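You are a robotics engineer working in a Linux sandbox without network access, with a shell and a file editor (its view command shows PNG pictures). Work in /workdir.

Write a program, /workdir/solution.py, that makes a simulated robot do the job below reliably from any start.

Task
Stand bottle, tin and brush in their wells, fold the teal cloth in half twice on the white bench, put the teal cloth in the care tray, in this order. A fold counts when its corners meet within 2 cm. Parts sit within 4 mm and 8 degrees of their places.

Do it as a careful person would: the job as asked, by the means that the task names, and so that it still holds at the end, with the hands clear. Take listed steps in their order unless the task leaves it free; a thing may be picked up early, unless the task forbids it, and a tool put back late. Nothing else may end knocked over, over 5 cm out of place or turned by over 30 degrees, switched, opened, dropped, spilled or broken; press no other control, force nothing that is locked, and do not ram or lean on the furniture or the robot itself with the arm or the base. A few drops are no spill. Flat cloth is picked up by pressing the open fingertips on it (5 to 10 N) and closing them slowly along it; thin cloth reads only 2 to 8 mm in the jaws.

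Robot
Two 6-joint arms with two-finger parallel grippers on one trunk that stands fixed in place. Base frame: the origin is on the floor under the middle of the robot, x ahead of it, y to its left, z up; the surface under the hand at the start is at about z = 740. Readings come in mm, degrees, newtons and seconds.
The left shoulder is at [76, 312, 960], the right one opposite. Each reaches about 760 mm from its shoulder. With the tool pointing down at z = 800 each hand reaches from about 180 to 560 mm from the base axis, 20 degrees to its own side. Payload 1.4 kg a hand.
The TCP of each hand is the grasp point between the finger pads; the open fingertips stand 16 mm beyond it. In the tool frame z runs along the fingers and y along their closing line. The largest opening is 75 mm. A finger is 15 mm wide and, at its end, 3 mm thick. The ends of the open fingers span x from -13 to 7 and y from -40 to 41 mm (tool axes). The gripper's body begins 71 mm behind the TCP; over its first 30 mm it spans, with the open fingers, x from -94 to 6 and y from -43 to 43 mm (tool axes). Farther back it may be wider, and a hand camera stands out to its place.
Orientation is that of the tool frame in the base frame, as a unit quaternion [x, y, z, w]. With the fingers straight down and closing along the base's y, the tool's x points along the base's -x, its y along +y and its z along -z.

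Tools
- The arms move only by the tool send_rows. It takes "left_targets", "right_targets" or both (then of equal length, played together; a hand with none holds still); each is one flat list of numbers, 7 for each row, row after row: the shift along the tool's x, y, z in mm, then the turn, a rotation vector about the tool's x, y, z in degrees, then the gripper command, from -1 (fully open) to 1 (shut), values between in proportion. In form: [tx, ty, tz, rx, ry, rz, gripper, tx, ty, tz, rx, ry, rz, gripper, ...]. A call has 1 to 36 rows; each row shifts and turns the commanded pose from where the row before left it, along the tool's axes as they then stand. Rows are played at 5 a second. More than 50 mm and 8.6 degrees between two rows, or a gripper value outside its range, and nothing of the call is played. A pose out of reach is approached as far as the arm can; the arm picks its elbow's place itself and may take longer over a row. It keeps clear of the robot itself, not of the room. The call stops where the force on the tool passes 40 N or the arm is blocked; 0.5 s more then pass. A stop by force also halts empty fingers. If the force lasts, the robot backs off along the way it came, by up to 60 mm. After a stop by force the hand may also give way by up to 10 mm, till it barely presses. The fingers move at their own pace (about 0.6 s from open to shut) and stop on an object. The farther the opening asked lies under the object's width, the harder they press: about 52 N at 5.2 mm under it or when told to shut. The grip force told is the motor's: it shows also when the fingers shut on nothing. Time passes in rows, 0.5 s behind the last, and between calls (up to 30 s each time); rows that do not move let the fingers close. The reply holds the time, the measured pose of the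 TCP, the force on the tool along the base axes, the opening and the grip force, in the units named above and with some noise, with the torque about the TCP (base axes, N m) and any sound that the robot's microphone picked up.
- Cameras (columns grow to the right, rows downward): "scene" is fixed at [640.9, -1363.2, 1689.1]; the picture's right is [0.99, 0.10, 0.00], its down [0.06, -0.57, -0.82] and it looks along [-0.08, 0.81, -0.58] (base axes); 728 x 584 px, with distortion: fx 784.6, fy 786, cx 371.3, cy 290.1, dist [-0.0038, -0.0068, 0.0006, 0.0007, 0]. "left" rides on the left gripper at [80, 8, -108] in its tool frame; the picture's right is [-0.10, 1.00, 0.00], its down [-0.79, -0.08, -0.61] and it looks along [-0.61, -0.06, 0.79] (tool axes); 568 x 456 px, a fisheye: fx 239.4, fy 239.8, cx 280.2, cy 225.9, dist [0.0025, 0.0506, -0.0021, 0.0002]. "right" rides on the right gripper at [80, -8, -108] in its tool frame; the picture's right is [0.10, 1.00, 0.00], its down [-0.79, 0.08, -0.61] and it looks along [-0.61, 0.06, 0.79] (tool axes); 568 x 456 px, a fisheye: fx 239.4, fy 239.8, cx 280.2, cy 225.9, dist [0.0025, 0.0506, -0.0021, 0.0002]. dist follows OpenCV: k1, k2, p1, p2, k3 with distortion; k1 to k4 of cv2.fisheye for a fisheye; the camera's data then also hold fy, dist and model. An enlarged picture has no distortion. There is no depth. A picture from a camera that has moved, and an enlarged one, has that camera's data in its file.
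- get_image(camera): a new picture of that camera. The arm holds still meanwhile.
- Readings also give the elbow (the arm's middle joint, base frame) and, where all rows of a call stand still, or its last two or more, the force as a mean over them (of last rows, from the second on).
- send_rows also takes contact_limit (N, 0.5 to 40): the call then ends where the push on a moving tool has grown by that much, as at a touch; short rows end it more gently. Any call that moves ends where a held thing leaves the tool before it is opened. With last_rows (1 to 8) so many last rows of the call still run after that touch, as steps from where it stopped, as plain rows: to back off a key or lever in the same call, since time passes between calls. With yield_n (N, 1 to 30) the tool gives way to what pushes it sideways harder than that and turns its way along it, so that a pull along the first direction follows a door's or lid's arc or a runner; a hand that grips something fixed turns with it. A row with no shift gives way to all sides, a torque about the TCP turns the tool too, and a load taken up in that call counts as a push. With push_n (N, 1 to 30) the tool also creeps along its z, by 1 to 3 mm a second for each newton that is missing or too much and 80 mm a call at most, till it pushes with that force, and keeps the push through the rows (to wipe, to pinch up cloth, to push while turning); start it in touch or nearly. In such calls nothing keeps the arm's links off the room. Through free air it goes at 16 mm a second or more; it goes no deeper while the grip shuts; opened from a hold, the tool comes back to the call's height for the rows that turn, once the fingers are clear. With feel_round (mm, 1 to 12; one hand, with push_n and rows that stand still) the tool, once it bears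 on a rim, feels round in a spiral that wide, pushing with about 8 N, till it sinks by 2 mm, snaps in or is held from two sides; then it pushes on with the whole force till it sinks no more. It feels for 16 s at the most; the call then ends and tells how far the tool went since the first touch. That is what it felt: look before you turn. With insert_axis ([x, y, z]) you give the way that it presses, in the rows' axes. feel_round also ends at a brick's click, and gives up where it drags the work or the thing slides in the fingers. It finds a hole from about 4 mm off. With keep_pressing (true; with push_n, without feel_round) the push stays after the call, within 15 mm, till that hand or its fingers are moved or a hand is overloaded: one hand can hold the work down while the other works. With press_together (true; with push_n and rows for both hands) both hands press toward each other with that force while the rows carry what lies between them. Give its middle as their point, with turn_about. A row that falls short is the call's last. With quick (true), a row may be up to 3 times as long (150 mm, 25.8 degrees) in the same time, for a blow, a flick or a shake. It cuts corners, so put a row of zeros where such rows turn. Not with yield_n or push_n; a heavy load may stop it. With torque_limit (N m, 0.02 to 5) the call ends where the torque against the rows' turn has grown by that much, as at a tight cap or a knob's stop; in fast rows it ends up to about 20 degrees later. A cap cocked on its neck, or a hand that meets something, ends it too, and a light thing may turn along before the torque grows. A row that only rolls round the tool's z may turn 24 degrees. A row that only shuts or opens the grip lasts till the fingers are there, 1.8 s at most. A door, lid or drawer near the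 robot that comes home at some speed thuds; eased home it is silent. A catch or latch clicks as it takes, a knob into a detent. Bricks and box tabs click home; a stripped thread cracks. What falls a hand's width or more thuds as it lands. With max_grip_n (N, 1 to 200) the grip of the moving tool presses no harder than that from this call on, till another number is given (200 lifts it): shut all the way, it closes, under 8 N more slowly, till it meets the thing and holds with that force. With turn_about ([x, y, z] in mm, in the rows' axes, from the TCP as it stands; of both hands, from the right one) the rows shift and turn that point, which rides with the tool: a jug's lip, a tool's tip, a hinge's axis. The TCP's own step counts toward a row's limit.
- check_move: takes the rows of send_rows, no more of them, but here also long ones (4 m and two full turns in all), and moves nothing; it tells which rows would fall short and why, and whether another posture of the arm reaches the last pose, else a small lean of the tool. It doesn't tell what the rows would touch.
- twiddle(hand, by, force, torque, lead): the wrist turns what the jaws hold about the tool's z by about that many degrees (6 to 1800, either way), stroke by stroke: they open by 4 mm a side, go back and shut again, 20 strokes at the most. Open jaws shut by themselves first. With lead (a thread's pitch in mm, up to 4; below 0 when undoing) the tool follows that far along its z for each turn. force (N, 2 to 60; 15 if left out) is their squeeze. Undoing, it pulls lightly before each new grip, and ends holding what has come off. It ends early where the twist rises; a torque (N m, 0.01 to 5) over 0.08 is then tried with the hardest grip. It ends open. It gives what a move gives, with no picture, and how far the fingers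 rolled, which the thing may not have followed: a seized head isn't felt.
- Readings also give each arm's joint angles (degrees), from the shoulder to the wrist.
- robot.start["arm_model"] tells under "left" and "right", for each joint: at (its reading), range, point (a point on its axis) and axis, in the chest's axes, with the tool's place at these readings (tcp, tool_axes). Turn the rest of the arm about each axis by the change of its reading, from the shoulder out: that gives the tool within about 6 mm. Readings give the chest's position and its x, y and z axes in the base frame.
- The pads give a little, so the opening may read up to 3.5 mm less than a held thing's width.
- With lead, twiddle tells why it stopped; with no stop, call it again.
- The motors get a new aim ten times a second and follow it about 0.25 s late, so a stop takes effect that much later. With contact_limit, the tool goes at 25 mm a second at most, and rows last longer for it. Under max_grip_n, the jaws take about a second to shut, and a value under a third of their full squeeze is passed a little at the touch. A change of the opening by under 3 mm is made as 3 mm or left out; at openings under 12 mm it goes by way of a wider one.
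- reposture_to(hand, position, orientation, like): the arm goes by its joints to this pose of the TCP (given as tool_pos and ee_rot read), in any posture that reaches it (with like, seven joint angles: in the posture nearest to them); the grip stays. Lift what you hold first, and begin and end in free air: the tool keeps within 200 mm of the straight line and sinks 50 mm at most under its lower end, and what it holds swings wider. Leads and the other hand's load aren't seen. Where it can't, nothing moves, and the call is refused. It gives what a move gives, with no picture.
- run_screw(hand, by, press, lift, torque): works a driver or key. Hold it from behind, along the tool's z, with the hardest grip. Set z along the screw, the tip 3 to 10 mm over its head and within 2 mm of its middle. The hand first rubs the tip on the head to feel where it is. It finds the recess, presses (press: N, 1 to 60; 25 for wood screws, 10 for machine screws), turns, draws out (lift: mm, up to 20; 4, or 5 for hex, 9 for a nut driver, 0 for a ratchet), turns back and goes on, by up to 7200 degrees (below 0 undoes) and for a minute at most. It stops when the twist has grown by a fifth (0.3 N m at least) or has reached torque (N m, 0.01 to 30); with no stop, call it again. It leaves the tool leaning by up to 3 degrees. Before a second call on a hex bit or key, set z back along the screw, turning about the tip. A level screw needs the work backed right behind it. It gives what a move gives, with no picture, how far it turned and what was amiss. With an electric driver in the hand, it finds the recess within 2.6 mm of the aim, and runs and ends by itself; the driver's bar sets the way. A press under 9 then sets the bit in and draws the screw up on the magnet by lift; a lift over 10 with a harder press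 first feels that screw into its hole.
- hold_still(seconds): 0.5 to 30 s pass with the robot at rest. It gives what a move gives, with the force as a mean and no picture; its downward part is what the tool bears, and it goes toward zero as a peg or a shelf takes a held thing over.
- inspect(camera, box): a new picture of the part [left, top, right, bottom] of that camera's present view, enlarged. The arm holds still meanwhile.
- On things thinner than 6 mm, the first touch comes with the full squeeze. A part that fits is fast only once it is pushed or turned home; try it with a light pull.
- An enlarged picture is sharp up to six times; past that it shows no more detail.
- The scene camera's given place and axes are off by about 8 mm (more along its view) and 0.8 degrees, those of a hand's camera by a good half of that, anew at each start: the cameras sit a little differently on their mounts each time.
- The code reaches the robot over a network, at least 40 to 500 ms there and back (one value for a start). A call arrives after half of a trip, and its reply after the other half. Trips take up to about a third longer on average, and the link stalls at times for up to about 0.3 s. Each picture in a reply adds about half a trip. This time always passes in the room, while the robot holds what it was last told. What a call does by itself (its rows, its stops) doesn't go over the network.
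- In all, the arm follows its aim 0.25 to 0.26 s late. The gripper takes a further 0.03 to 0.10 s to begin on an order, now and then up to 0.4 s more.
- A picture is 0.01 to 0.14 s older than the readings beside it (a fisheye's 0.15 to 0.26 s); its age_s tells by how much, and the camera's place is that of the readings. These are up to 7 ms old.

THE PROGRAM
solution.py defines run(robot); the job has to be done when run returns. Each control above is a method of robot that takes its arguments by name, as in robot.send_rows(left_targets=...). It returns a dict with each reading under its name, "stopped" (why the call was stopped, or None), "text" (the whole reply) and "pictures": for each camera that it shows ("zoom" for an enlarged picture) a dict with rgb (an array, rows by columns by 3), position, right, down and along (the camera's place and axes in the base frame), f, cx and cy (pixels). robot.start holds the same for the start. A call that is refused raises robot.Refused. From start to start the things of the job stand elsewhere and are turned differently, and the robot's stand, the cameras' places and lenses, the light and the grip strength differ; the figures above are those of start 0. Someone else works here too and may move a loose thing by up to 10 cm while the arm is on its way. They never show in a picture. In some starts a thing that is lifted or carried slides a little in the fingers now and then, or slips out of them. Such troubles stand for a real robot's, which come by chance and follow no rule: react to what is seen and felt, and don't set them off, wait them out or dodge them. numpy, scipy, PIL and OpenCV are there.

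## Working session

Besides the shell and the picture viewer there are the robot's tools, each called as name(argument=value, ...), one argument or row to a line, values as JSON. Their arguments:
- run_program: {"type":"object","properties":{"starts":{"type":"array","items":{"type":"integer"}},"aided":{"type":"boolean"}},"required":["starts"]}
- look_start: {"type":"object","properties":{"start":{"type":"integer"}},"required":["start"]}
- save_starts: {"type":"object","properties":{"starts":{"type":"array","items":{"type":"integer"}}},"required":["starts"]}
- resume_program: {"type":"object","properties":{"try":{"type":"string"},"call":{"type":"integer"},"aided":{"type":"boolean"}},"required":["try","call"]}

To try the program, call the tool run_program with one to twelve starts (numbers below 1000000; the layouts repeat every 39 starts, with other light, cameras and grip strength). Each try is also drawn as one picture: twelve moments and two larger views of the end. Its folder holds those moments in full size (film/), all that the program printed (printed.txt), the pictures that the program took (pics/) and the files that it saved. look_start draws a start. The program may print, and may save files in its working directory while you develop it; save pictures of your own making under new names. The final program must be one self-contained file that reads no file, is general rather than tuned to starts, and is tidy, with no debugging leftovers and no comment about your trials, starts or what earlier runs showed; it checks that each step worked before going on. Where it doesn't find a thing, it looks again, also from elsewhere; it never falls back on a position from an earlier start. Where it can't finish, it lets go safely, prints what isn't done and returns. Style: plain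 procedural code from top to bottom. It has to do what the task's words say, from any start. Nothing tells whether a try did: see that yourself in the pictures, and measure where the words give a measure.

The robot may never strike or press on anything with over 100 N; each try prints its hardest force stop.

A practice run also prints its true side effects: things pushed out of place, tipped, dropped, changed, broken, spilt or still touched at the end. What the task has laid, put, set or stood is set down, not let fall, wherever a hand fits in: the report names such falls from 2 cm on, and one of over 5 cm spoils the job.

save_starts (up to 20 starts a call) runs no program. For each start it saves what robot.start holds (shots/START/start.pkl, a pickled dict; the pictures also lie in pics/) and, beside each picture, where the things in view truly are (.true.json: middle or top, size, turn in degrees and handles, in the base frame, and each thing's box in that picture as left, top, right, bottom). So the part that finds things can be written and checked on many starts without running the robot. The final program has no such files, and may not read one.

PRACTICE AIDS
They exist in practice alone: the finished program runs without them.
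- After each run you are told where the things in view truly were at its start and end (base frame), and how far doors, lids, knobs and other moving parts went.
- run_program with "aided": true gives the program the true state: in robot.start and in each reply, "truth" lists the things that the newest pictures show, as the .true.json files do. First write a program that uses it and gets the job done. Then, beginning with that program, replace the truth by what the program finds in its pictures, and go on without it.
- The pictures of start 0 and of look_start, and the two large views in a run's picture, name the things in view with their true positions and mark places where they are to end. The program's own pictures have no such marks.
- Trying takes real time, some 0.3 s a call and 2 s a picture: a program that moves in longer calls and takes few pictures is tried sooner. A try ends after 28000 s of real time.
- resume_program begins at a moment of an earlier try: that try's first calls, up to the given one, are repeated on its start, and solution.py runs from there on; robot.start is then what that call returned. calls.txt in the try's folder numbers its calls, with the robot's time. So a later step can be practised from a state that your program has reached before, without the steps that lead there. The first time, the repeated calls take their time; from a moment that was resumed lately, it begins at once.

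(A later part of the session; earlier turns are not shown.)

```bash
cd /workdir && cat dev/f3.py dev/w.sh dev/m34.py; cat dev/f2.py | head -40; cat dev/ed.py; cat src/e_things.py
```

```text
def prep2(robot, c, across):
    S['corners'] = np.array([at(p, CLOTH_LEVEL) for p in c]); c = S['corners']
    ahead, left = cloth_axes(); yaw = heading(ahead); side = 'left'
    drag = max(c[3][1] - max(185, S['tray'][1] + TRAY_HALF[1] + 390), 10)
    end = at(c[3] - across * ahead - drag * left, BENCH)
    carry(robot, {side: [(end - 280 * left + 55 * UP, yaw)]})
    return end, ahead, left, yaw


def swing2(robot, end, ahead, left, yaw, way, step=16.0):
    return carry(robot, {'left': [(end + a * left + x * ahead + h * UP, yaw + dy, tilt, pitch) for a, h, x, dy, tilt, pitch in [(*w, 0, 0, 0, 0)[:6] for w in way]]}, step)


BASE = [(-260, 70), (-190, 80), (-122, 65), (-66, 40), (-41, 19), (-37.5, 11)]
BACK = [(-45, 25), (-70, 50), (-125, 80), (-190, 90), (-260, 70), (-281, 55)]
CS = {31: ([[298, 320], [314, -33], [484, -22], [465, 319]], 79.5), 100: ([[290, 302], [306, -56], [475, -47], [459, 295]], 79.2)}
#!/bin/bash
cd /workdir; echo -e "\n\nVAR = $2" > dev/var.py; dev/mk.sh dev/saved.py dev/f3.py dev/var.py dev/$1.py > /dev/null


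def run(robot):
    n = resumed(robot)
    try:
        end, ahead, left, yaw = prep2(robot, *CS[n])
        def look(tag):
            snap(robot, end - 86 * left, 120); log('AT', tag, fingertips('left') - end, width('left'), truth('cloth')['own_corners'])
        for way, step in VAR:
            if way == 'open': set_grip(robot, ['left'], step)
            elif way == "settle": settle(robot, swing2(robot, end, ahead, left, yaw, [(-37.5,12)]), 1.5, 2)
            else: goals = swing2(robot, end, ahead, left, yaw, way, step)
            look(way)
        park(robot, SIDES); dev_rel(robot, 'F2', end - 86 * left, 130)
    finally:
        sheet(6, 300)


def second_fold_x(robot, opening, tilt, lead, roll, short, h0, wide, over_by=0.0, across=80.0):
    side = 'left'
    ahead, left = cloth_axes()
    yaw, c = heading(ahead), S['corners']
    point = c[2] - across * ahead
    outlines = hover(robot, {side: (point, left, yaw)}, opening)
    line = outlines and edge_line(outlines[side], point, left, 20.0)
    pinch(robot, {side: (line[0], left, yaw)}, opening, 10, tilt, lead)
    say('plies', width(side), squeeze(side), round(plies(side), 1))
    lift_off(robot, [side], 25)
    drag = max(c[3][1] - max(185, S['tray'][1] + TRAY_HALF[1] + 390), 10)
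    end = at(c[3] - across * ahead - drag * left, BENCH)
    carry(robot, {side: [(end - 290 * left + 45 * UP, yaw), (end - 260 * left + 70 * UP, yaw)]})
    carry(robot, {side: [(end - 191 * left + 80 * UP, yaw)]})
    cam = picture(robot, side)
    corner = corner_near(outline_in(cam), end + across * ahead, -ahead, -left, 30.0)
    line = edge_line(outline_in(cam), end, -left, 70.0)
    log_cloth('dragged2', corner, line, end + across * ahead)
    if corner is not None and line is not None:
        corner = on_level(cam, project(cam, corner), BENCH + 9)
        left = -line[1]
        ahead = np.cross(left, UP)
        end, yaw = at(corner - across * ahead, BENCH), heading(ahead)
    settle(robot, carry(robot, {side: [(end + (a - short) * left + h * UP, yaw, -roll * k) for a, h, k in ((-85, 65, .5), (-29, 40, .9), (-4, h0 + 8, 1), (0, h0, 1))]}), 1.5, 2)
    log('release', fingertips(side), width(side))
    snap(robot, end - 86 * left, 130)
    p = end - short * left + h0 * UP
    if roll:
        p = p + (wide - 5) / 2 * (np.sin(np.radians(roll)) * UP - np.cos(np.radians(roll)) * left)
        carry(robot, {side: [(p, yaw, -roll)]}, 4.0, wide)
    else:
        set_grip(robot, [side], wide)
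    snap(robot, end - 86 * left, 130)
    out = at(end + (8 + 0.3 * roll) * left, p[2] + 1)
    carry(robot, {side: [(out, yaw, -roll), (out + 50 * UP, yaw, -roll / 2)]}, 6.0)
    dev_top(robot, side, end - 60 * left, yaw)
    park(robot, SIDES)
    dev_rel(robot, 'F2', end - 86 * left, 130)
def edit(path,pairs):
    s=open(path).read()
    for a,b in pairs:
        assert a in s, a
        s=s.replace(a,b,1)
    open(path,'w').write(s)


# ---------------------------------------------------------------- bottle, tin, brush and their wells in pictures

def lathe(profile):
    return np.array([r * along(a) + z * UP for r, z in profile for a in range(0, 360, 6)])


def brush_back(hx=40.0, hy=15.4, bottom=16.3, top=36.0, r=5.3):
    ball = [np.cos(np.radians(e)) * along(a) + np.sin(np.radians(e)) * UP for a in range(0, 360, 15) for e in range(-90, 91, 15)]
    middles = [[sx * (hx - r), sy * (hy - r), z] for sx in (-1, 1) for sy in (-1, 1) for z in (bottom + r, top - r)]
    return (np.array(middles)[:, None] + r * np.array(ball)).reshape(-1, 3)


def share(c, i, j):
    return (c[..., i] - c[..., j]) / (c[..., i] + c[..., j] + 0.06)


def lid_shade(c):
    return np.sqrt(np.maximum(share(c, 0, 1), 0.0) + 0.03)


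def wood_shade(c):
    return np.maximum(share(c, 0, 2), 0.0)


def cap_shade(c):
    return 0.5 * share(c, 1, 0) - 0.6 * np.sqrt(c[..., 2])


def body_shade(c):
    return np.sqrt(c[..., 0])


# The parts of each thing that stand out: their points, what rises toward their inside, and up to which height their outline shows.
PARTS = {'bottle': [(lathe([(11.8, 96.1), (11.8, 112.7), (10.5, 114.0)]), cap_shade, 200),
                    (lathe([(19.3, 0.0), (20.3, 1.0), (20.3, 72.0)]), body_shade, 71)],
         'tin': [(lathe([(22.0, 32.0)]), lid_shade, 200), (lathe([(23.2, 0.7), (23.2, 20.0)]), body_shade, 19)],
         'brush': [(brush_back(), wood_shade, 200)]}


def is_green(c):
    return (share(c, 1, 0) > 0.1) & (share(c, 1, 2) > 0.0)


def is_pale(c):
    return (np.abs(share(c, 0, 1)) < 0.09) & (np.abs(share(c, 1, 2)) < 0.09) & (c[..., 1] > 0.4)


def is_red(c):
    return (share(c, 0, 1) > 0.1) & (share(c, 0, 1) > 1.6 * share(c, 1, 2))


def is_wood(c):
    return (share(c, 1, 2) > 0.09) & (share(c, 0, 1) > 0.05) & (share(c, 0, 1) < 1.6 * share(c, 1, 2))


def is_plain(c):
    return share(c, 0, 2) < 0.1


def hoops(rings, hx=0.0, hy=0.0):
    """Points and normals on rings (radius, height, slope of the normal) round a level rectangle."""
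    points, normals = [], []
    for r, z, slope in rings:
        ring, inward = rounded_box(hx + r, hy + r, r, max(r / 2.5, hx / 4))
        points.append(ring + z * UP)
        normals.append(np.sin(np.radians(slope)) * UP - np.cos(np.radians(slope)) * inward)
    return np.concatenate(points), np.concatenate(normals)


# The patches of colour on and round each thing: points, normals, colour, and the share of them that has it.
PATCHES = {'bottle': [(*hoops([(7, 114, 90), (11.8, 100, 0), (11.8, 109, 0)]), is_green, 1.0),
                      (*hoops([(19, 79, 25), (16.5, 85, 35)]), is_pale, 1.0),
                      (*hoops([(20.3, 65, 0)]), is_green, 0.4), (*hoops([(20, 6, 0), (20, 20, 0)]), is_pale, 0.9)],
           'tin': [(*hoops([(11, 32, 90), (19, 32, 90)]), is_red, 1.0), (*hoops([(32, 32, 90)]), is_plain, 0.8)],
           'brush': [(*hoops([(2, 36, 90), (9, 36, 90), (15, 22, 0), (15, 30, 0)], 25), is_wood, 1.0),
                     (*hoops([(42, 30, 90)], 25), is_plain, 0.8)]}


def rests(name, toppled):
    """The ways in which a thing may rest: its foot from the point under its middle, and its axes."""
    if not toppled:
        return [standing(np.zeros(3), yaw) for yaw in (range(0, 180, 10) if name == 'brush' else [0])]
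    turns = [rotv([0, 0, yaw]) @ rotv([90, 0, 0]) for yaw in range(0, 360, 10)]
    return [(THICKNESS[name] / 2 * UP - R[:, 2] * BLOCKS[name][-1][4] / 2, R) for R in turns]


def spot_thing(cam, name, places, toppled=False):
    """The pose at one of these places that best explains the colours of a picture, and how well (0 to 1)."""
    masks = [test(colours(cam)).astype(np.float32) for _, _, test, _ in PATCHES[name]]
    hidden = hand_mask(cam) if 'hand' in cam else np.zeros(masks[0].shape, np.uint8)
    best = None, 0.0
    for foot, R in rests(name, toppled):
        uv = project(cam, places + foot + R @ PATCHES[name][0][0].mean(0))
        keep = in_view(cam, uv)
        keep[keep] = masks[0][uv[keep, 1].astype(int), uv[keep, 0].astype(int)] > 0
        feet = places[keep][:30000] + foot
        score = np.ones(len(feet))
        for (points, normals, _, enough), mask in zip(PATCHES[name], masks):
            if len(feet):
                world = feet[:, None] + points @ R.T
                uv = project(cam, world)
                faced = np.sum(unit(cam['position'] - world) * (normals @ R.T), 2) > 0.25
                shown = faced & in_view(cam, uv) & (sample(hidden, uv) == 0)
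                part = ((sample(mask, uv) * shown).sum(1) + 0.5 * enough) / (0.6 * shown.sum(1) + 0.4 * faced.sum(1) + 0.5)
                score *= 0.97 * np.minimum(part / enough, 1.0) + 0.03 * part
                feet, score = feet[score > 0.25], score[score > 0.25]
        if len(feet) and score.max() > best[1]:
            peak = (score > score.max() - 0.02) & (norm(feet - feet[np.argmax(score)]) < 10)
            best = (feet[peak].mean(0), R), score.max()
    return best


def silhouette(cam, pose, points, count=90):
    """Points on the outline of a convex part, in its own frame, with their pixels and inward normals."""
    uv = project(cam, points @ pose[1].T + pose[0])
    hull = cv2.convexHull(uv.astype(np.float32), returnPoints=False)[:, 0]
    hull = np.r_[hull, hull[0]]
    run = np.r_[0, np.cumsum(norm(np.diff(uv[hull], axis=0)))]
    marks = np.linspace(0, run[-1], count, endpoint=False)
    local = np.stack([np.interp(marks, run, points[hull, i]) for i in range(3)], -1)
    uv = project(cam, local @ pose[1].T + pose[0])
    t = unit(np.roll(uv, -1, 0) - np.roll(uv, 1, 0))
    n = np.stack([-t[:, 1], t[:, 0]], -1)
    return local, uv, n * np.sign(np.sum((uv.mean(0) - uv) * n))


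def shifted(pose, x, axes, pivot):
    """The pose shifted by x[:3] and turned about pivot by x[3:], both along axes."""
    turn = rotv(axes @ x[3:])
    return pivot + turn @ (pose[0] - pivot) + axes @ x[:3], turn @ pose[1]


def fit_edges(cam, pose, edges, spread, axes, pivot, reaches):
    """Fits a pose to what edges finds. Gives it and the share of the edges in view that agree."""
    scale = cam['f'] / norm(pivot - cam['position'])
    x, agree = np.zeros(6), 0.0

    def misfit(x):
        p, R = shifted(pose, x, axes, pivot)
        return np.r_[np.sum((project(cam, local @ R.T + p) - hits) * n, 1) / blur, 2 * x / spread]
    for reach in reaches:
        local, hits, n, sought = edges(shifted(pose, x, axes, pivot), max(reach * scale, 1.5))
        if len(local) < 15:
            return pose, 0.0
        blur = max(0.5, reach * scale / 4)
        fit = least_squares(misfit, x, loss=robust(len(local)), x_scale=spread, max_nfev=20)
        x, agree = fit.x, np.sum(np.abs(fit.fun[:-6]) < 2) / sought
    return shifted(pose, x, axes, pivot), agree


def robust(count):
    """A loss that forgives outliers among the first residuals, but not among the rest."""
    def loss(z):
        out = np.array([np.log1p(z), 1 / (1 + z), -1 / (1 + z) ** 2])
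        out[:, count:] = z[count:], np.ones(len(z) - count), np.zeros(len(z) - count)
        return out
    return loss


def fit_thing(cam, name, pose, spread, axes=np.eye(3), pivot=None, reaches=(5, 3, 1.5, 0.8), sunk=-1.0):
    """Fits a thing's pose to its outline, of which what lies under sunk is hidden. Gives it and the share that agrees."""
    shades = [shade(colours(cam)) for _, shade, _ in PARTS[name]]

    def edges(pose, reach):
        found, sought = [], 0
        for (points, shade, top), image in zip(PARTS[name], shades):
            local, uv, n = silhouette(cam, pose, points)
            hits, rise = steepest(cam, image, uv, n, reach, either=shade is body_shade)
            shown = (local[:, 2] < top) & (local[:, 2] > sunk) & in_view(cam, uv) & ~behind_hand(cam, uv)
            ok = shown & (rise > 0.014)
            found.append((local[ok], hits[ok], n[ok]))
            sought += shown.sum()
        return (*(np.concatenate(column) for column in zip(*found)), max(sought, 45))
    pivot = pose[0] + 0.5 * BLOCKS[name][-1][4] * pose[1][:, 2] if pivot is None else pivot
    return fit_edges(cam, pose, edges, np.asarray(spread, float), axes, pivot, reaches)


def well_of(name):
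    """The pose of a thing that stands in its well."""
    return standing(in_tray(S['tray'], [*WELLS[name][:2], 4.0]), S['tray'][2] + 90)


def covers(cam, name, pose):
    """The part of a picture that a thing at pose covers."""
    mask = np.zeros(cam['rgb'].shape[:2], np.uint8)
    uv = project(cam, (thing_points(name) * [1.06, 1.06, 1.02] - 0.5 * UP) @ pose[1].T + pose[0])
    return cv2.fillConvexPoly(mask, cv2.convexHull(np.round(uv).astype(np.int32)), 1)


def rim_of(name):
    """Points on both edges of a well's rim, in the tray's frame, and the directions in which the rim lies from them."""
    x, y, z, hx, hy, r = WELLS[name]
    rim, inward = rounded_box(hx, hy, r, 2.5)
    return np.r_[rim, rim + (1.7 if name == 'brush' else 2.55) * inward] + [x, y, z], np.r_[inward, -inward]


def tray_ridges():
    """The same for all the light ridges of the tray."""
    wall, inward = rounded_box(TRAY_HALF[0] - 5, TRAY_HALF[1] - 5, 7.0, 2.5)
    divider = np.array([[77.5, y, 24.0] for y in np.arange(-104, 105, 2.5)])
    parts = [rim_of(name) for name in WELLS] + [(wall + 23.5 * UP, -inward), (divider, np.tile([-1.0, 0, 0], (len(divider), 1)))]
    return [np.concatenate(column) for column in zip(*parts)]


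def fit_well(cam, name, hidden, guess, span):
    """The pose of a well within span of guess, from the light ridge of its rim, and the share of the rim that agrees."""
    light = np.log(cv2.GaussianBlur(colours(cam).mean(2), (0, 0), 0.8) + 0.03)
    hidden, well = hidden | hand_mask(cam), well_of(name)

    def shows(uv):
        return in_view(cam, uv) & (sample(hidden, uv) == 0)
    points, toward = tray_ridges()
    near = (norm(points[:, :2] - WELLS[name][:2]) < 62) & shows(project(cam, in_tray(S['tray'], points)))
    if near.sum() < 30:
        return well, 0.0
    shifts = np.concatenate([level_grid(guess - well[0] + z * UP, (span, span), 0.6).reshape(-1, 1, 3) for z in (-2.0, 0.0, 2.0)])
    on, off = (project(cam, in_tray(S['tray'], points[near] + d * toward[near]) + shifts) for d in (0.9, -0.9))
    shown = shows(on) & shows(off)
    rises = np.tanh(3 * (sample(light, on) - sample(light, off))) * shown
    score, shifts = rises.sum(1) / (shown.sum(1) + 0.2 * near.sum()), shifts[:, 0]
    points, toward = rim_of(name)
    local, toward = (in_tray(S['tray'], points) - well[0]) @ well[1], toward @ rotv([0, 0, 90])

    def edges(pose, reach):
        points = local @ pose[1].T + pose[0]
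        hits, n, rise = edge_search(cam, light, points, np.cross(toward, UP) @ pose[1].T, toward @ pose[1].T, reach)
        shown = shows(project(cam, points))
        ok = shown & (rise > 0.008)
        return local[ok], hits[ok], n[ok], max(shown.sum(), 50)
    fits, sight_line = [], unit(well[0] - cam['position'])
    for _ in range(5 if span > 5 else 2):
        shift = shifts[np.argmax(score)]
        fits.append(fit_edges(cam, (well[0] + shift, well[1]), edges, np.array([4, 4, 3, 0.7, 0.7, 2.0]), np.eye(3),
                              well[0] + local.mean(0)[2] * UP, (1.5, 1.0, 0.6)))
        score[norm(np.cross(shifts - shift, sight_line)) < 2.2] = -np.inf
    return max(fits, key=lambda f: f[1])
```

```bash
cd /workdir && cat src/e_wells.py src/e_plan.py
```

```text
# ---------------------------------------------------------------- standing the things in their wells

# How far a thing may be from where it is thought to be: on a level top, anyhow, and in the fingers.
ON_LEVEL = np.array([6, 6, 1.5, 1.5, 1.5, 8])
ANYHOW = np.array([10, 10, 8, 10, 10, 10])
IN_HAND = np.array([5, 1, 5, 1.5, 8, 1.5])
WIDE = (12, 7, 4, 2, 1)


def zoom_on(robot, camera, points, margin):
    return close_up(robot, camera, np.concatenate([points + margin * d for d in np.r_[np.eye(3), -np.eye(3)]]))


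def refit(robot, camera, name, pose):
    """The pose of a thing that lies free near pose, fitted in an enlarged picture; None where it is not there."""
    cam = zoom_on(robot, camera, points_at(name, pose), 14.0)
    sunk = WELLS[name][2] if norm(pose[0] - well_of(name)[0]) < 10 else -1.0
    found, agree = fit_thing(cam, name, pose, ON_LEVEL, reaches=WIDE[1:], sunk=sunk)
    if agree < 0.75:
        other, better = fit_thing(cam, name, pose, ANYHOW, reaches=WIDE, sunk=sunk)
        if better > max(agree + 0.15, 0.7):
            found, agree = other, better
    log_fit('free', name, found, [agree])  #DEV
    points = points_at(name, found)
    return found if agree > 0.55 and -10 < points[:, 2].min() - BENCH < (32 if tray_gap(points) < 10 else 13) else None


def search(robot, camera, name, places):
    """Looks for a thing at these places in a new picture. Gives its pose or None."""
    cam = picture(robot, camera)
    for toppled in (False, True) if name == 'bottle' else (False,):
        left = places
        for _ in range(3):
            guess, score = spot_thing(cam, name, left, toppled)
            log('spot', name, camera, toppled, None if guess is None else guess[0], score)  #DEV
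            if score < 0.55:
                break
            found = refit(robot, camera, name, guess)
            if found:
                return found
            left = left[norm(left - at(middle_of(name, guess), BENCH)) > 30]
    return None


def find_thing(robot, name):
    """Looks for a thing all over the bench, with the scene camera and then from the hands. Gives whether it found it."""
    views = [('scene', None)] + [(s, leaned(s, (at(arm_base(s) + r * along(a * SIGN[s]), BENCH + 205), tool(a * SIGN[s] + turn))))
                                 for s in SIDES for r, a, turn in ((260, 0, 0), (400, 10, 0), (400, -25, 40), (300, -50, 0))]
    for camera, pose in views:
        park(robot, [s for s in SIDES if s != camera])
        if pose:
            travel(robot, {camera: pose})
            wait(robot, [camera])
        found = search(robot, camera, name, bench_points((480, 720), 3.0))
        if found:
            S['things'][name] = found
            return True
    S['things'].pop(name, None)
    return False


def look_again(robot, side, name):
    """Looks from a hand for a thing at or round its last place. Gives whether it found it."""
    pose = S['things'][name]
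    picture(robot, side)
    found = refit(robot, side, name, pose) or search(robot, side, name, level_grid(at(pose[0], BENCH), (140, 140), 2.5).reshape(-1, 3))
    S['things'][name] = found or pose
    return found is not None


def shift_with(grip, name, old, new):
    """The hand's pose after a thing has turned out to lie at new instead of old."""
    axes = long_axis(name, old), long_axis(name, new)
    turn = rotv([0, 0, 0 if axes[0] is None or axes[1] is None else wrap(heading(axes[1]) - heading(axes[0]), 180)])
    return middle_of(name, new) + turn @ (grip[0] - middle_of(name, old)), turn @ grip[1]


def holds(side):
    return width(side) > 8 and squeeze(side) > 15


def seen_in_hand(robot, side, name, held):
    """The pose of a held thing in the hand, which it may have slid or turned in."""
    hand = where(side)
    pose, pads = onto(hand, held), hand[0] + 8 * hand[1][:, 2]
    cam = zoom_on(robot, side, points_at(name, pose), 8.0)
    fits = [fit_thing(cam, name, pose, IN_HAND, hand[1], pads)]
    if fits[0][1] < 0.7:
        drops = range(0, 70, 10) if name == 'bottle' else (0, 8)
        cam = zoom_on(robot, side, np.r_[points_at(name, pose), points_at(name, raised(pose, -drops[-1]))], 18.0)
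        guesses = [shifted(raised(pose, -drop), np.array([0, 0, 0, 0, turn, 0.0]), hand[1], pads) for drop in drops for turn in (0, -14, 14)]
        fits += [fit_thing(cam, name, guess, 2 * IN_HAND, hand[1], pads, WIDE) for guess in guesses]
    pose, agree = max(fits, key=lambda f: f[1])
    log_fit('held', name, pose, [fits[0][1], agree], within(held, within(hand, pose)))  #DEV
    return within(hand, pose) if agree > 0.5 else held


def back_off(robot, side, name):
    take_up([side], 0.5)
    move(robot, {side: leaned(side, backed(where(side), BACK_OFF[name]), 0.0, 12)}, step=12)


def pick(robot, side, name, grip):
    """Takes hold of a thing, looking at it on the way there. Gives its pose in the hand, or None."""
    planned, aim = S['things'][name], grip
    set_grip(robot, [side], 75)
    for stage in ('over', 'before', 'at'):
        before = backed(aim, BACK_OFF[name])
        if stage == 'at':
            found = not any(correct(robot, {side: backed(aim, by)}, step=12.0) for by in (14.0, 1.0))
            found = found and refit(robot, side, name, S['things'][name])
            S['things'][name] = found or S['things'][name]
        else:
            go_to(robot, {side: over(side, before) if stage == 'over' else before})
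            wait(robot, [side])
            found = look_again(robot, side, name) or stage == 'over'
        last, aim = aim, shift_with(grip, name, planned, S['things'][name])
        if not found or row_count(last, aim, 12.0, 8.0) > 1 or upright(planned) != upright(S['things'][name]):
            return back_off(robot, side, name) if stage == 'at' else None
    settle(robot, {side: aim}, 1.3, 2)
    held = within(where(side), found)
    set_grip(robot, [side], 0)
    if not holds(side):
        wait(robot, [side], 2)
    if not holds(side) or abs(width(side) - THICKNESS[name]) > 7:
        set_grip(robot, [side], 75, 2)
        return back_off(robot, side, name)
    return held[0] - [0, middle_of(name, held)[1], 0], held[1]


def sag_of(side):
    return max((S['aim'][side][0] - reading(side)[0])[2], 0.0)


def hoist(robot, side, name, held):
    """Lifts a held thing just clear of the bench, or of the tray where that is under it. Gives the hand's pose there."""
    points = points_at(name, onto(where(side), held))
    pose = raised(where(side), max(BENCH + (36 if tray_gap(points, 999.0) < 12 else 21) - points[:, 2].min(), 0.0))
    for _ in range(3):
        if where(side)[0][2] < pose[0][2] - 4 and holds(side):
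            move(robot, {side: leaned(side, raised(pose, sag_of(side)), 1.0, 24)}, step=8)
    return pose


def bring(robot, side, name, held, goal, lift):
    """Carries a held thing to lift over goal. Gives its pose in the hand, or None where it is lost, and whether it got there."""
    for _ in range(4):
        start = hoist(robot, side, name, held)
        if not holds(side):
            break
        held = seen_in_hand(robot, side, name, held)
        if points_at(name, onto(where(side), held))[:, 2].min() < BENCH + 9:
            continue
        value, _, pose = best_place(side, name, goal, held, lift)
        if value < -8 and goal[1] is not None:
            break
        end = raised(pose, lift)
        if not move(robot, {side: carry_way(side, name, held, start, end, sag_of(side))}, step=22):
            correct(robot, {side: leaned(side, end, 3.0, 10)})
        if not holds(side):
            break
        picture(robot, side)
        held = seen_in_hand(robot, side, name, held)
        if norm(onto(where(side), held)[0] - goal[0] - lift * UP) < 16:
            return held, True
    if not holds(side):
        S['things'][name] = standing(at(onto(where(side), held)[0], BENCH), heading(onto(where(side), held)[1][:, 0]))
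    return held if holds(side) else None, False


def lower(robot, side, pose, heights):
    """Lets a loaded hand down onto pose by steps, righting it on the way. Gives how far over pose it came to rest."""
    for height in heights:
        correct(robot, {side: raised(pose, height)}, step=6.0)
    nudge(robot, {side: -(where(side)[0][2] - pose[0][2] + 3) * UP}, step=3.5)
    return where(side)[0][2] - pose[0][2]


def release(robot, side, name):
    """Lets what the thing stands on bear the load, opens and draws back."""
    here, there = S['aim'][side], raised(reading(side), -1.5)
    rows = straight(here, there, 1 + int(row_count(here, there, 5.0, 2.0)))
    play(robot, {side: [(*pose, S['grip'][side]) for pose in rows]})
    set_grip(robot, [side], THICKNESS[name] + 14, 2)
    back_off(robot, side, name)


def set_down(robot, side, name, held, goal):
    """Stands a held thing at a free place, or straight under the hand where it can't get there. Gives whether it stands."""
    held, there = bring(robot, side, name, held, goal, 21)
    if held:
        pose = best_place(side, name, goal, held, 21)[2]
        if not there:
            pose = raised(where(side), BENCH - points_at(name, onto(where(side), held))[:, 2].min())
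        lower(robot, side, pose, (10, 4))
        foot, axes = onto(where(side), held)
        S['things'][name] = standing(at(foot, CLOTH_LEVEL), heading(axes[:, 0]))
        release(robot, side, name)
    return held is not None


def offset_from(cam, place, pose):
    """How far pose lies beside place, once it is slid along the line of sight to the level of place."""
    line = pose[0] - cam['position']
    return pose[0] - place[0] - line * (pose[0][2] - place[0][2]) / line[2]


def seen_well(robot, side, name, held, guess, span):
    """The pose of the well under a held thing with the picture that shows it; None where it is not there."""
    cam = zoom_on(robot, side, np.r_[around(guess, 36, 20), points_at(name, (guess, well_of(name)[1]))[::3]], 9.0)
    well, agree = fit_well(cam, name, covers(cam, name, onto(where(side), held)), guess, span)
    log_fit('well', name, well, [agree], within(well_of(name), well))  #DEV
    return (standing(well[0], heading(well[1][:, 0])) if agree > 0.6 else None), cam


def nearest_place(side, name, goal, held, lift):
    return min(places_for(side, name, goal, held), key=lambda option: row_count(where(side), raised(option[1], lift), 10.0, 1.0))


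def centre_brush(robot, side, held, well):
    """Slides the brush, whose bristles have play in their well, to the middle of it."""
    for _ in range(3):
        held = seen_in_hand(robot, side, 'brush', held)
        seen, cam = seen_well(robot, side, 'brush', held, well[0], 3.0)
        if not seen or not holds(side):
            break
        off = offset_from(cam, nearest_place(side, 'brush', seen, held, 0)[0], onto(where(side), held))
        log('centre', off)  #DEV
        if not 1.3 < norm(off) < 9:
            break
        settle(robot, {side: (where(side)[0] - off + 0.5 * UP, where(side)[1])}, 0.7, 3)


def seat(robot, name, held):
    """Stands the thing in the right hand in its well, else on the cloth. Gives whether it has set it down."""
    side, depth = 'right', WELLS[name][2] - 4
    for attempt in range(4):
        held, there = bring(robot, side, name, held, well_of(name), 34)
        well = seen_well(robot, side, name, held, well_of(name)[0], 9.0)[0] if there else None
        if not well:
            break
        pose = nearest_place(side, name, well, held, 34)[1]
        pose = pose[0] + min(attempt, 1) * 1.5 * along(120 * attempt), pose[1]
        short = lower(robot, side, pose, (26, depth + 5, depth + 1.5))
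        if 3 < short < depth - 4:
            nudge(robot, {side: -8 * UP}, step=2.0)
        log('short', short, where(side)[0] - pose[0])  #DEV
        if holds(side) and short < depth - 4:
            if name == 'brush':
                centre_brush(robot, side, held, well)
            release(robot, side, name)
            S['things'][name] = well
            if look_again(robot, side, name):
                off = offset_from(S[side + '_view'], well, S['things'][name])
                log('seated?', off, S['things'][name][0][2] - well[0][2], vec_of(within(well, S['things'][name])[1]))  #DEV
                if norm(off) < 7 and S['things'][name][1][2, 2] > np.cos(np.radians(6)):
                    S['things'][name] = well_of(name)
                    S['seated'].append(name)
            return True
    return held is not None and set_down(robot, side, name, held, handover_spots()[0])


def stand_in_well(robot, name):
    """Takes a thing to its well, by way of the cloth where the right hand can't do it alone. Gives whether it is there."""
    known = handed = False
    for _ in range(12):
        if not known and not find_thing(robot, name):
            break
        side = 'right'
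        value, grip, goal = best_grip(side, name, [well_of(name)], 34)
        if value < (-8 if handed else 2):
            options = [(*best_grip(s, name, handover_spots(), 21), s) for s in SIDES]
            value, grip, goal, side = max(options, key=lambda option: option[0])
        log('PLAN', name, side, value, S['things'][name][0], goal[0])  #DEV
        if value < -12:
            break
        park(robot, [s for s in SIDES if s != side])
        planned = S['things'][name]
        held = pick(robot, side, name, grip)
        if not held:
            known, handed = norm(S['things'][name][0] - planned[0]) > 12, False
            S['missed'] += [] if known else [(side, grip)]
            continue
        known = handed = seat(robot, name, held) if goal[1] is not None else set_down(robot, side, name, held, goal)
        if name in S['seated']:
            return True
        if not known:
            set_grip(robot, [side], 75)
            go_to(robot, {side: over(side, where(side))})
            known = look_again(robot, side, name)
        if goal[1] is not None:
            find_tray(robot)
    return False


# ---------------------------------------------------------------- planning round the things on the bench

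# Each thing as upright blocks with round corners: half length, half width, corner radius, bottom and top.
BLOCKS = {'bottle': [(20, 20, 20, 0, 92), (12, 12, 12, 92, 114)], 'tin': [(24, 24, 24, 0, 32)], 'brush': [(40, 15.5, 4, 0, 36)]}
THICKNESS = {'bottle': 40.0, 'tin': 48.0, 'brush': 31.0}
TIP_HEIGHTS = {'bottle': (50.0, 62.0), 'tin': (19.5,), 'brush': (20.0,)}
BACK_OFF = {'bottle': 72.0, 'tin': 45.0, 'brush': 45.0}
SAFE = BENCH + 175.0
WRIST_MOTOR = np.array([[ahead, across, down] for ahead in (42, 67, 92) for across in (-29, 0, 29) for down in (29, 0)], float)


def outside(points, pose, block):
    """How far points lie outside a block that stands at pose."""
    hx, hy, r, bottom, top = block
    p = (points - pose[0]) @ pose[1]
    q = np.abs(p[..., :2]) - [hx - r, hy - r]
    d = np.stack([norm(np.maximum(q, 0)) + np.minimum(q.max(-1), 0) - r, np.maximum(bottom - p[..., 2], p[..., 2] - top)], -1)
    return norm(np.maximum(d, 0)) + np.minimum(d.max(-1), 0)


def hand_points(side, opening):
    """Points on the fingers and in the camera's view of them, and points on the rest of the hand, in the tool frame."""
    key = (side, round(opening))
    if key not in S.setdefault('clouds', {}):
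        fingers = [np.linspace(f[a], f[b], 5) for f in finger_points(opening)
                   for a, b in ((0, 4), (1, 5), (2, 6), (3, 7), (4, 8), (5, 9), (6, 10), (7, 11), (9, 11), (5, 11))]
        body = [[x, y, z] for x in np.linspace(-94, 7, 7) for y in np.linspace(-44, 44, 7) for z in (-62, -82, -101)]
        motor = [[-44 + 32 * np.cos(a), 32 * np.sin(a), z] for a in np.arange(0, 6.2, 0.785) for z in (-120, -145, -170, -195)]
        camera = [[x, 8 * SIGN[side] + y, z] for x in (20, 45, 62, 80, 98) for y in (-20, 0, 20) for z in (-128, -110, -92 if x > 50 else -105)]
        view = [np.linspace([80, 0, -108], [10, y, 10], 7) for y in (-12, 12)]
        S['clouds'][key] = np.concatenate(fingers + view), np.array(body + motor + camera)
    return S['clouds'][key]


def thing_points(name):
    return np.concatenate([rounded_box(hx, hy, r, 10.0)[0] + z * UP for hx, hy, r, bottom, top in BLOCKS[name]
                           for z in np.linspace(bottom, top, 2 + int((top - bottom) / 20))])


def points_at(name, pose):
    return thing_points(name) @ pose[1].T + pose[0]


def tray_gap(points, height=24.0):
    return outside(points, standing(at(S['tray'], BENCH), S['tray'][2]), (*TRAY_HALF, 12, 0, height)).min()


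def free_space(points, spare=(), tray=True):
    """How far points keep off the things and the tray."""
    gaps = [outside(points, pose, block).min() for name, pose in S['things'].items() if name not in spare for block in BLOCKS[name]]
    return min(gaps + [tray_gap(points) if tray else 99.0])


def wrist_points(side, pose):
    """Points on the motor that stands out ahead of the hand's pivot."""
    wrist, pivot = links(side, joints_for(side, *pose)[0])[2:]
    down, across = unit(pivot - wrist), along(heading(pivot - arm_base(side)) + 90)
    return pivot + WRIST_MOTOR @ [np.cross(down, across), across, down]


def clearance(side, pose, opening, target=None):
    """How far the hand keeps off everything; its fingers may be at the target and low over bench and tray."""
    fingers, rest = (points @ pose[1].T + pose[0] for points in hand_points(side, opening))
    rest = np.r_[rest, wrist_points(side, pose)]
    return min(free_space(fingers, [target], tray=False), free_space(rest), rest[:, 2].min() - BENCH)


def backed(pose, by):
    return pose[0] - by * pose[1][:, 2], pose[1]


def raised(pose, by):
    return pose[0] + by * UP, pose[1]


def within(pose, other):
    """The other pose as seen from pose."""
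    return (other[0] - pose[0]) @ pose[1], pose[1].T @ other[1]


def onto(pose, local):
    return pose[0] + pose[1] @ local[0], pose[1] @ local[1]


def hand_for(place, held):
    """The pose of the hand that puts the held thing at place."""
    R = place[1] @ held[1].T
    return place[0] - R @ held[0], R


def standing(p, yaw=0.0):
    return np.asarray(p, float), rotv([0, 0, yaw])


def upright(place):
    return place[1][2, 2] > 0.7


def middle_of(name, place):
    return place[0] + place[1][:, 2] * BLOCKS[name][-1][4] / 2


def grip_on(name, place, yaw, pitch, height):
    """The hand's pose with the lowest corners of its fingers at this height on a standing thing, or low on one that lies."""
    R = tool(yaw, pitch)
    drop = max(-(R @ [6, 0, 16])[2], -(R @ [-9, 0, 16])[2])
    tips = place[0] + place[1][:, 2] * height - (0 if upright(place) else THICKNESS[name] / 2 - 9) * UP
    return tips + drop * UP - at(R @ [0, 0, 9], 0), R


def worth(side, name, pose, opening, lift):
    """How good a pose at a thing is, with its ways in and out; below zero it will not do."""
    other_hand = arm_base(SIDES[side == 'left']) + [225, 0, 0]
    room = min(room_at(side, pose), room_at(side, raised(pose, lift)), norm((pose[0] - other_hand)[:2]) - 200)
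    if room < 0:
        return room - 50
    ways = [backed(pose, BACK_OFF[name] * k) for k in (0, 0.5, 1)]
    room = min(room, room_at(side, ways[-1]))
    gap = min(clearance(side, way, opening, name) for way in ways)
    spin = abs(joints_for(side, *pose)[0][5])
    return min(room, gap - 3, 0) * 10 + min(room, 14) * 0.7 + min(gap, 16) - 0.025 * spin if min(room, gap - 3) >= 0 else min(room, gap - 3)


def long_axis(name, place):
    """The level axis across which a thing has to be gripped, or None."""
    return place[1][:, 2] if not upright(place) else place[1][:, 0] if name == 'brush' else None


def yaws_for(side, name, place):
    if long_axis(name, place) is None:
        return heading(place[0] - arm_base(side)) + np.arange(-105.0, 106.0, 15.0)
    return heading(long_axis(name, place)) + np.array([0, 180.0])


def places_for(side, name, goal, held):
    """The poses in which the held thing may be set at goal, with the hand's for each."""
    if name == 'brush' and goal[1] is not None:
        radial = along(heading(goal[0] - arm_base(side)) + 90)
        turns = [rotv(-radial * lean) @ rotv([0, 0, turn]) @ goal[1] for turn in (0, 180) for lean in (0, 2, 4, 6, 9, 12, 16, 20, 24)]
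        places = [(goal[0] + np.abs(R[2, :2]) @ [36, 13] * UP, R) for R in turns]
    else:
        places = [standing(goal[0], yaw) for yaw in range(0, 360, 10)]
    return [(place, hand_for(place, held)) for place in places]


def best_place(side, name, goal, held, lift):
    """The best of those poses: its worth, the thing's and the hand's."""
    rated = []
    for place, pose in places_for(side, name, goal, held):
        value, lean = worth(side, name, pose, THICKNESS[name] + 14, lift), np.degrees(np.arccos(min(place[1][2, 2], 1.0)))
        if side == 'left' and name == 'brush' and value >= 0:
            value = min(value, max(worth('right', name, grip_on(name, place, yaw, 5, 20), 57, 15) for yaw in yaws_for('right', name, place)))
        rated.append((value if value < 0 else max(value - 1.5 * lean, 0.1 - lean / 300), place, pose))
    return max(rated, key=lambda r: r[0])


def best_grip(side, name, goals, lift):
    """The grip on a thing that best serves to set it at one of the goals: its worth, the hand's pose and that goal."""
    place, best = S['things'][name], (-np.inf, None, None)
    for height in TIP_HEIGHTS[name]:
        for pitch in sorted(range(-30, 71, 5), key=lambda a: abs(a - 15)):
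            cost = 0.06 * abs(pitch - 15) + 0.6 * max(pitch - 45, 0) + 0.2 * (height - TIP_HEIGHTS[name][0])
            grips = [grip_on(name, place, yaw, pitch, height) for yaw in yaws_for(side, name, place)]
            grips = [g for g in grips if all(s != side or row_count(g, missed, 25.0, 18.0) > 1 for s, missed in S['missed'][-4:])]
            value, grip = max(((worth(side, name, g, THICKNESS[name] + 26, 18), g) for g in grips), key=lambda r: r[0], default=(-np.inf, None))
            for goal in goals:
                if value - cost * (value > 0) <= best[0]:
                    break
                both = min(value, best_place(side, name, goal, within(grip, place), lift)[0])
                both = both if both < 0 else max(both - cost, 0.0)
                if both > best[0]:
                    best = both, grip, goal
    return best


def handover_spots():
    """Places well inside the cloth that lie about as near to one arm as to the other."""
    outline = S['corners'][:, :2].astype(np.float32)
    grid = [p for p in level_grid(S['corners'].mean(0), (180, 180), 15.0).reshape(-1, 3)
            if cv2.pointPolygonTest(outline, tuple(p[:2]), True) > 55 and free_space(p[None] + 10 * UP) > 70]
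    return [(min(grid, key=lambda p: sum((norm((p - arm_base(s))[:2]) - r) ** 2 for s, r in zip(SIDES, radii))), None)
            for radii in ((450, 430), (540, 430))] if grid else []


def way_gap(side, poses, opening, name=None, held=None):
    """The least clearance and the least room of the joints along straight lines through poses."""
    gap = room = 99.0
    for a, b in zip(poses, poses[1:]):
        for pose in straight(a, b, int(row_count(a, b, 15.0, 8.0)) + 1):
            gap, room = min(gap, clearance(side, pose, opening, name)), min(room, room_at(side, pose))
            if held is not None:
                points = points_at(name, onto(pose, held))
                gap = min(gap, free_space(points, [name]), points[:, 2].min() - BENCH)
    return gap, room


def carry_way(side, name, held, start, end, sag):
    """The lowest free way for a held thing between two poses of the hand, raised by the sag of the loaded arm."""
    across = np.cross(UP, unit(at(end[0] - start[0], 0)))
    best = (-np.inf, None)
    shapes = [(rise, bow, late) for rise in (0, 20, 40, 70, 110) for bow in (0, -50, 50, -100, 100, -150, 150) for late in ((5, 3, 1, 0) if rise == 0 else (0,))]
    for rise, bow, late in sorted(shapes, key=lambda w: w[0] + 0.15 * abs(w[1]) - w[2]):
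        low = min(start[0][2], end[0][2])
        level = max(low + rise, end[0][2])
        way = [(at(start[0], max(start[0][2], low + rise)), start[1])]
        for k, (p, R) in enumerate(straight(start, end, 8), 1):
            z = way[0][0][2] + (level - way[0][0][2]) * np.clip((k - late) / 2, 0, 1)
            way.append((at(p + across * bow * np.sin(np.pi * k / 8), z), R))
        way = [leaned(side, raised(pose, sag), 1.0, 24) for pose in way + [end]]
        gap = way_gap(side, [raised(pose, -sag) for pose in way], THICKNESS[name], name, held)[0]
        room = min(room_at(side, pose) for pose in way)
        value = min(gap - min(9.0, way_gap(side, [end, end], THICKNESS[name], name, held)[0] - 1), room)
        if value > best[0]:
            best = value, way
        if value >= 0:
            break
    return best[1]


def over(side, pose):
    """The pose at a height where nothing is in the way, drawn toward the arm's base as far as its reach asks."""
    if pose[0][2] >= SAFE:
        return pose
    home = unit(at(arm_base(side) - pose[0], 0)) * np.sign(norm((arm_base(side) - pose[0])[:2]) - 330)
    for back in range(0, 120, 10):
        high = leaned(side, (at(pose[0] + home * back, SAFE), pose[1]), 4.0, 14)
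        if room_at(side, high) >= 4:
            break
    return high


def go_to(robot, goals):
    """Takes empty hands to poses, over the things where the straight way is not free. An idle arm that is near turns aside."""
    ways = {}
    for s, pose in goals.items():
        other = SIDES[s == 'left']
        if other not in goals and norm((where(other)[0] - pose[0])[:2]) < 280:
            aside = 40 * SIGN[other]
            travel(robot, {other: [over(other, where(other)), (at(arm_base(other) + 190 * along(aside), 1000.0), tool(aside, 8))]})
        here = true_pose(s, S['aim'][s])
        gap, room = way_gap(s, [here, pose], width(s)) if row_count(here, pose, 130.0, 50.0) < 1 else (0, 0)
        ways[s] = [pose] if gap > 8 and room > 0 else [over(s, here), over(s, pose), pose]
    return travel(robot, ways)
```

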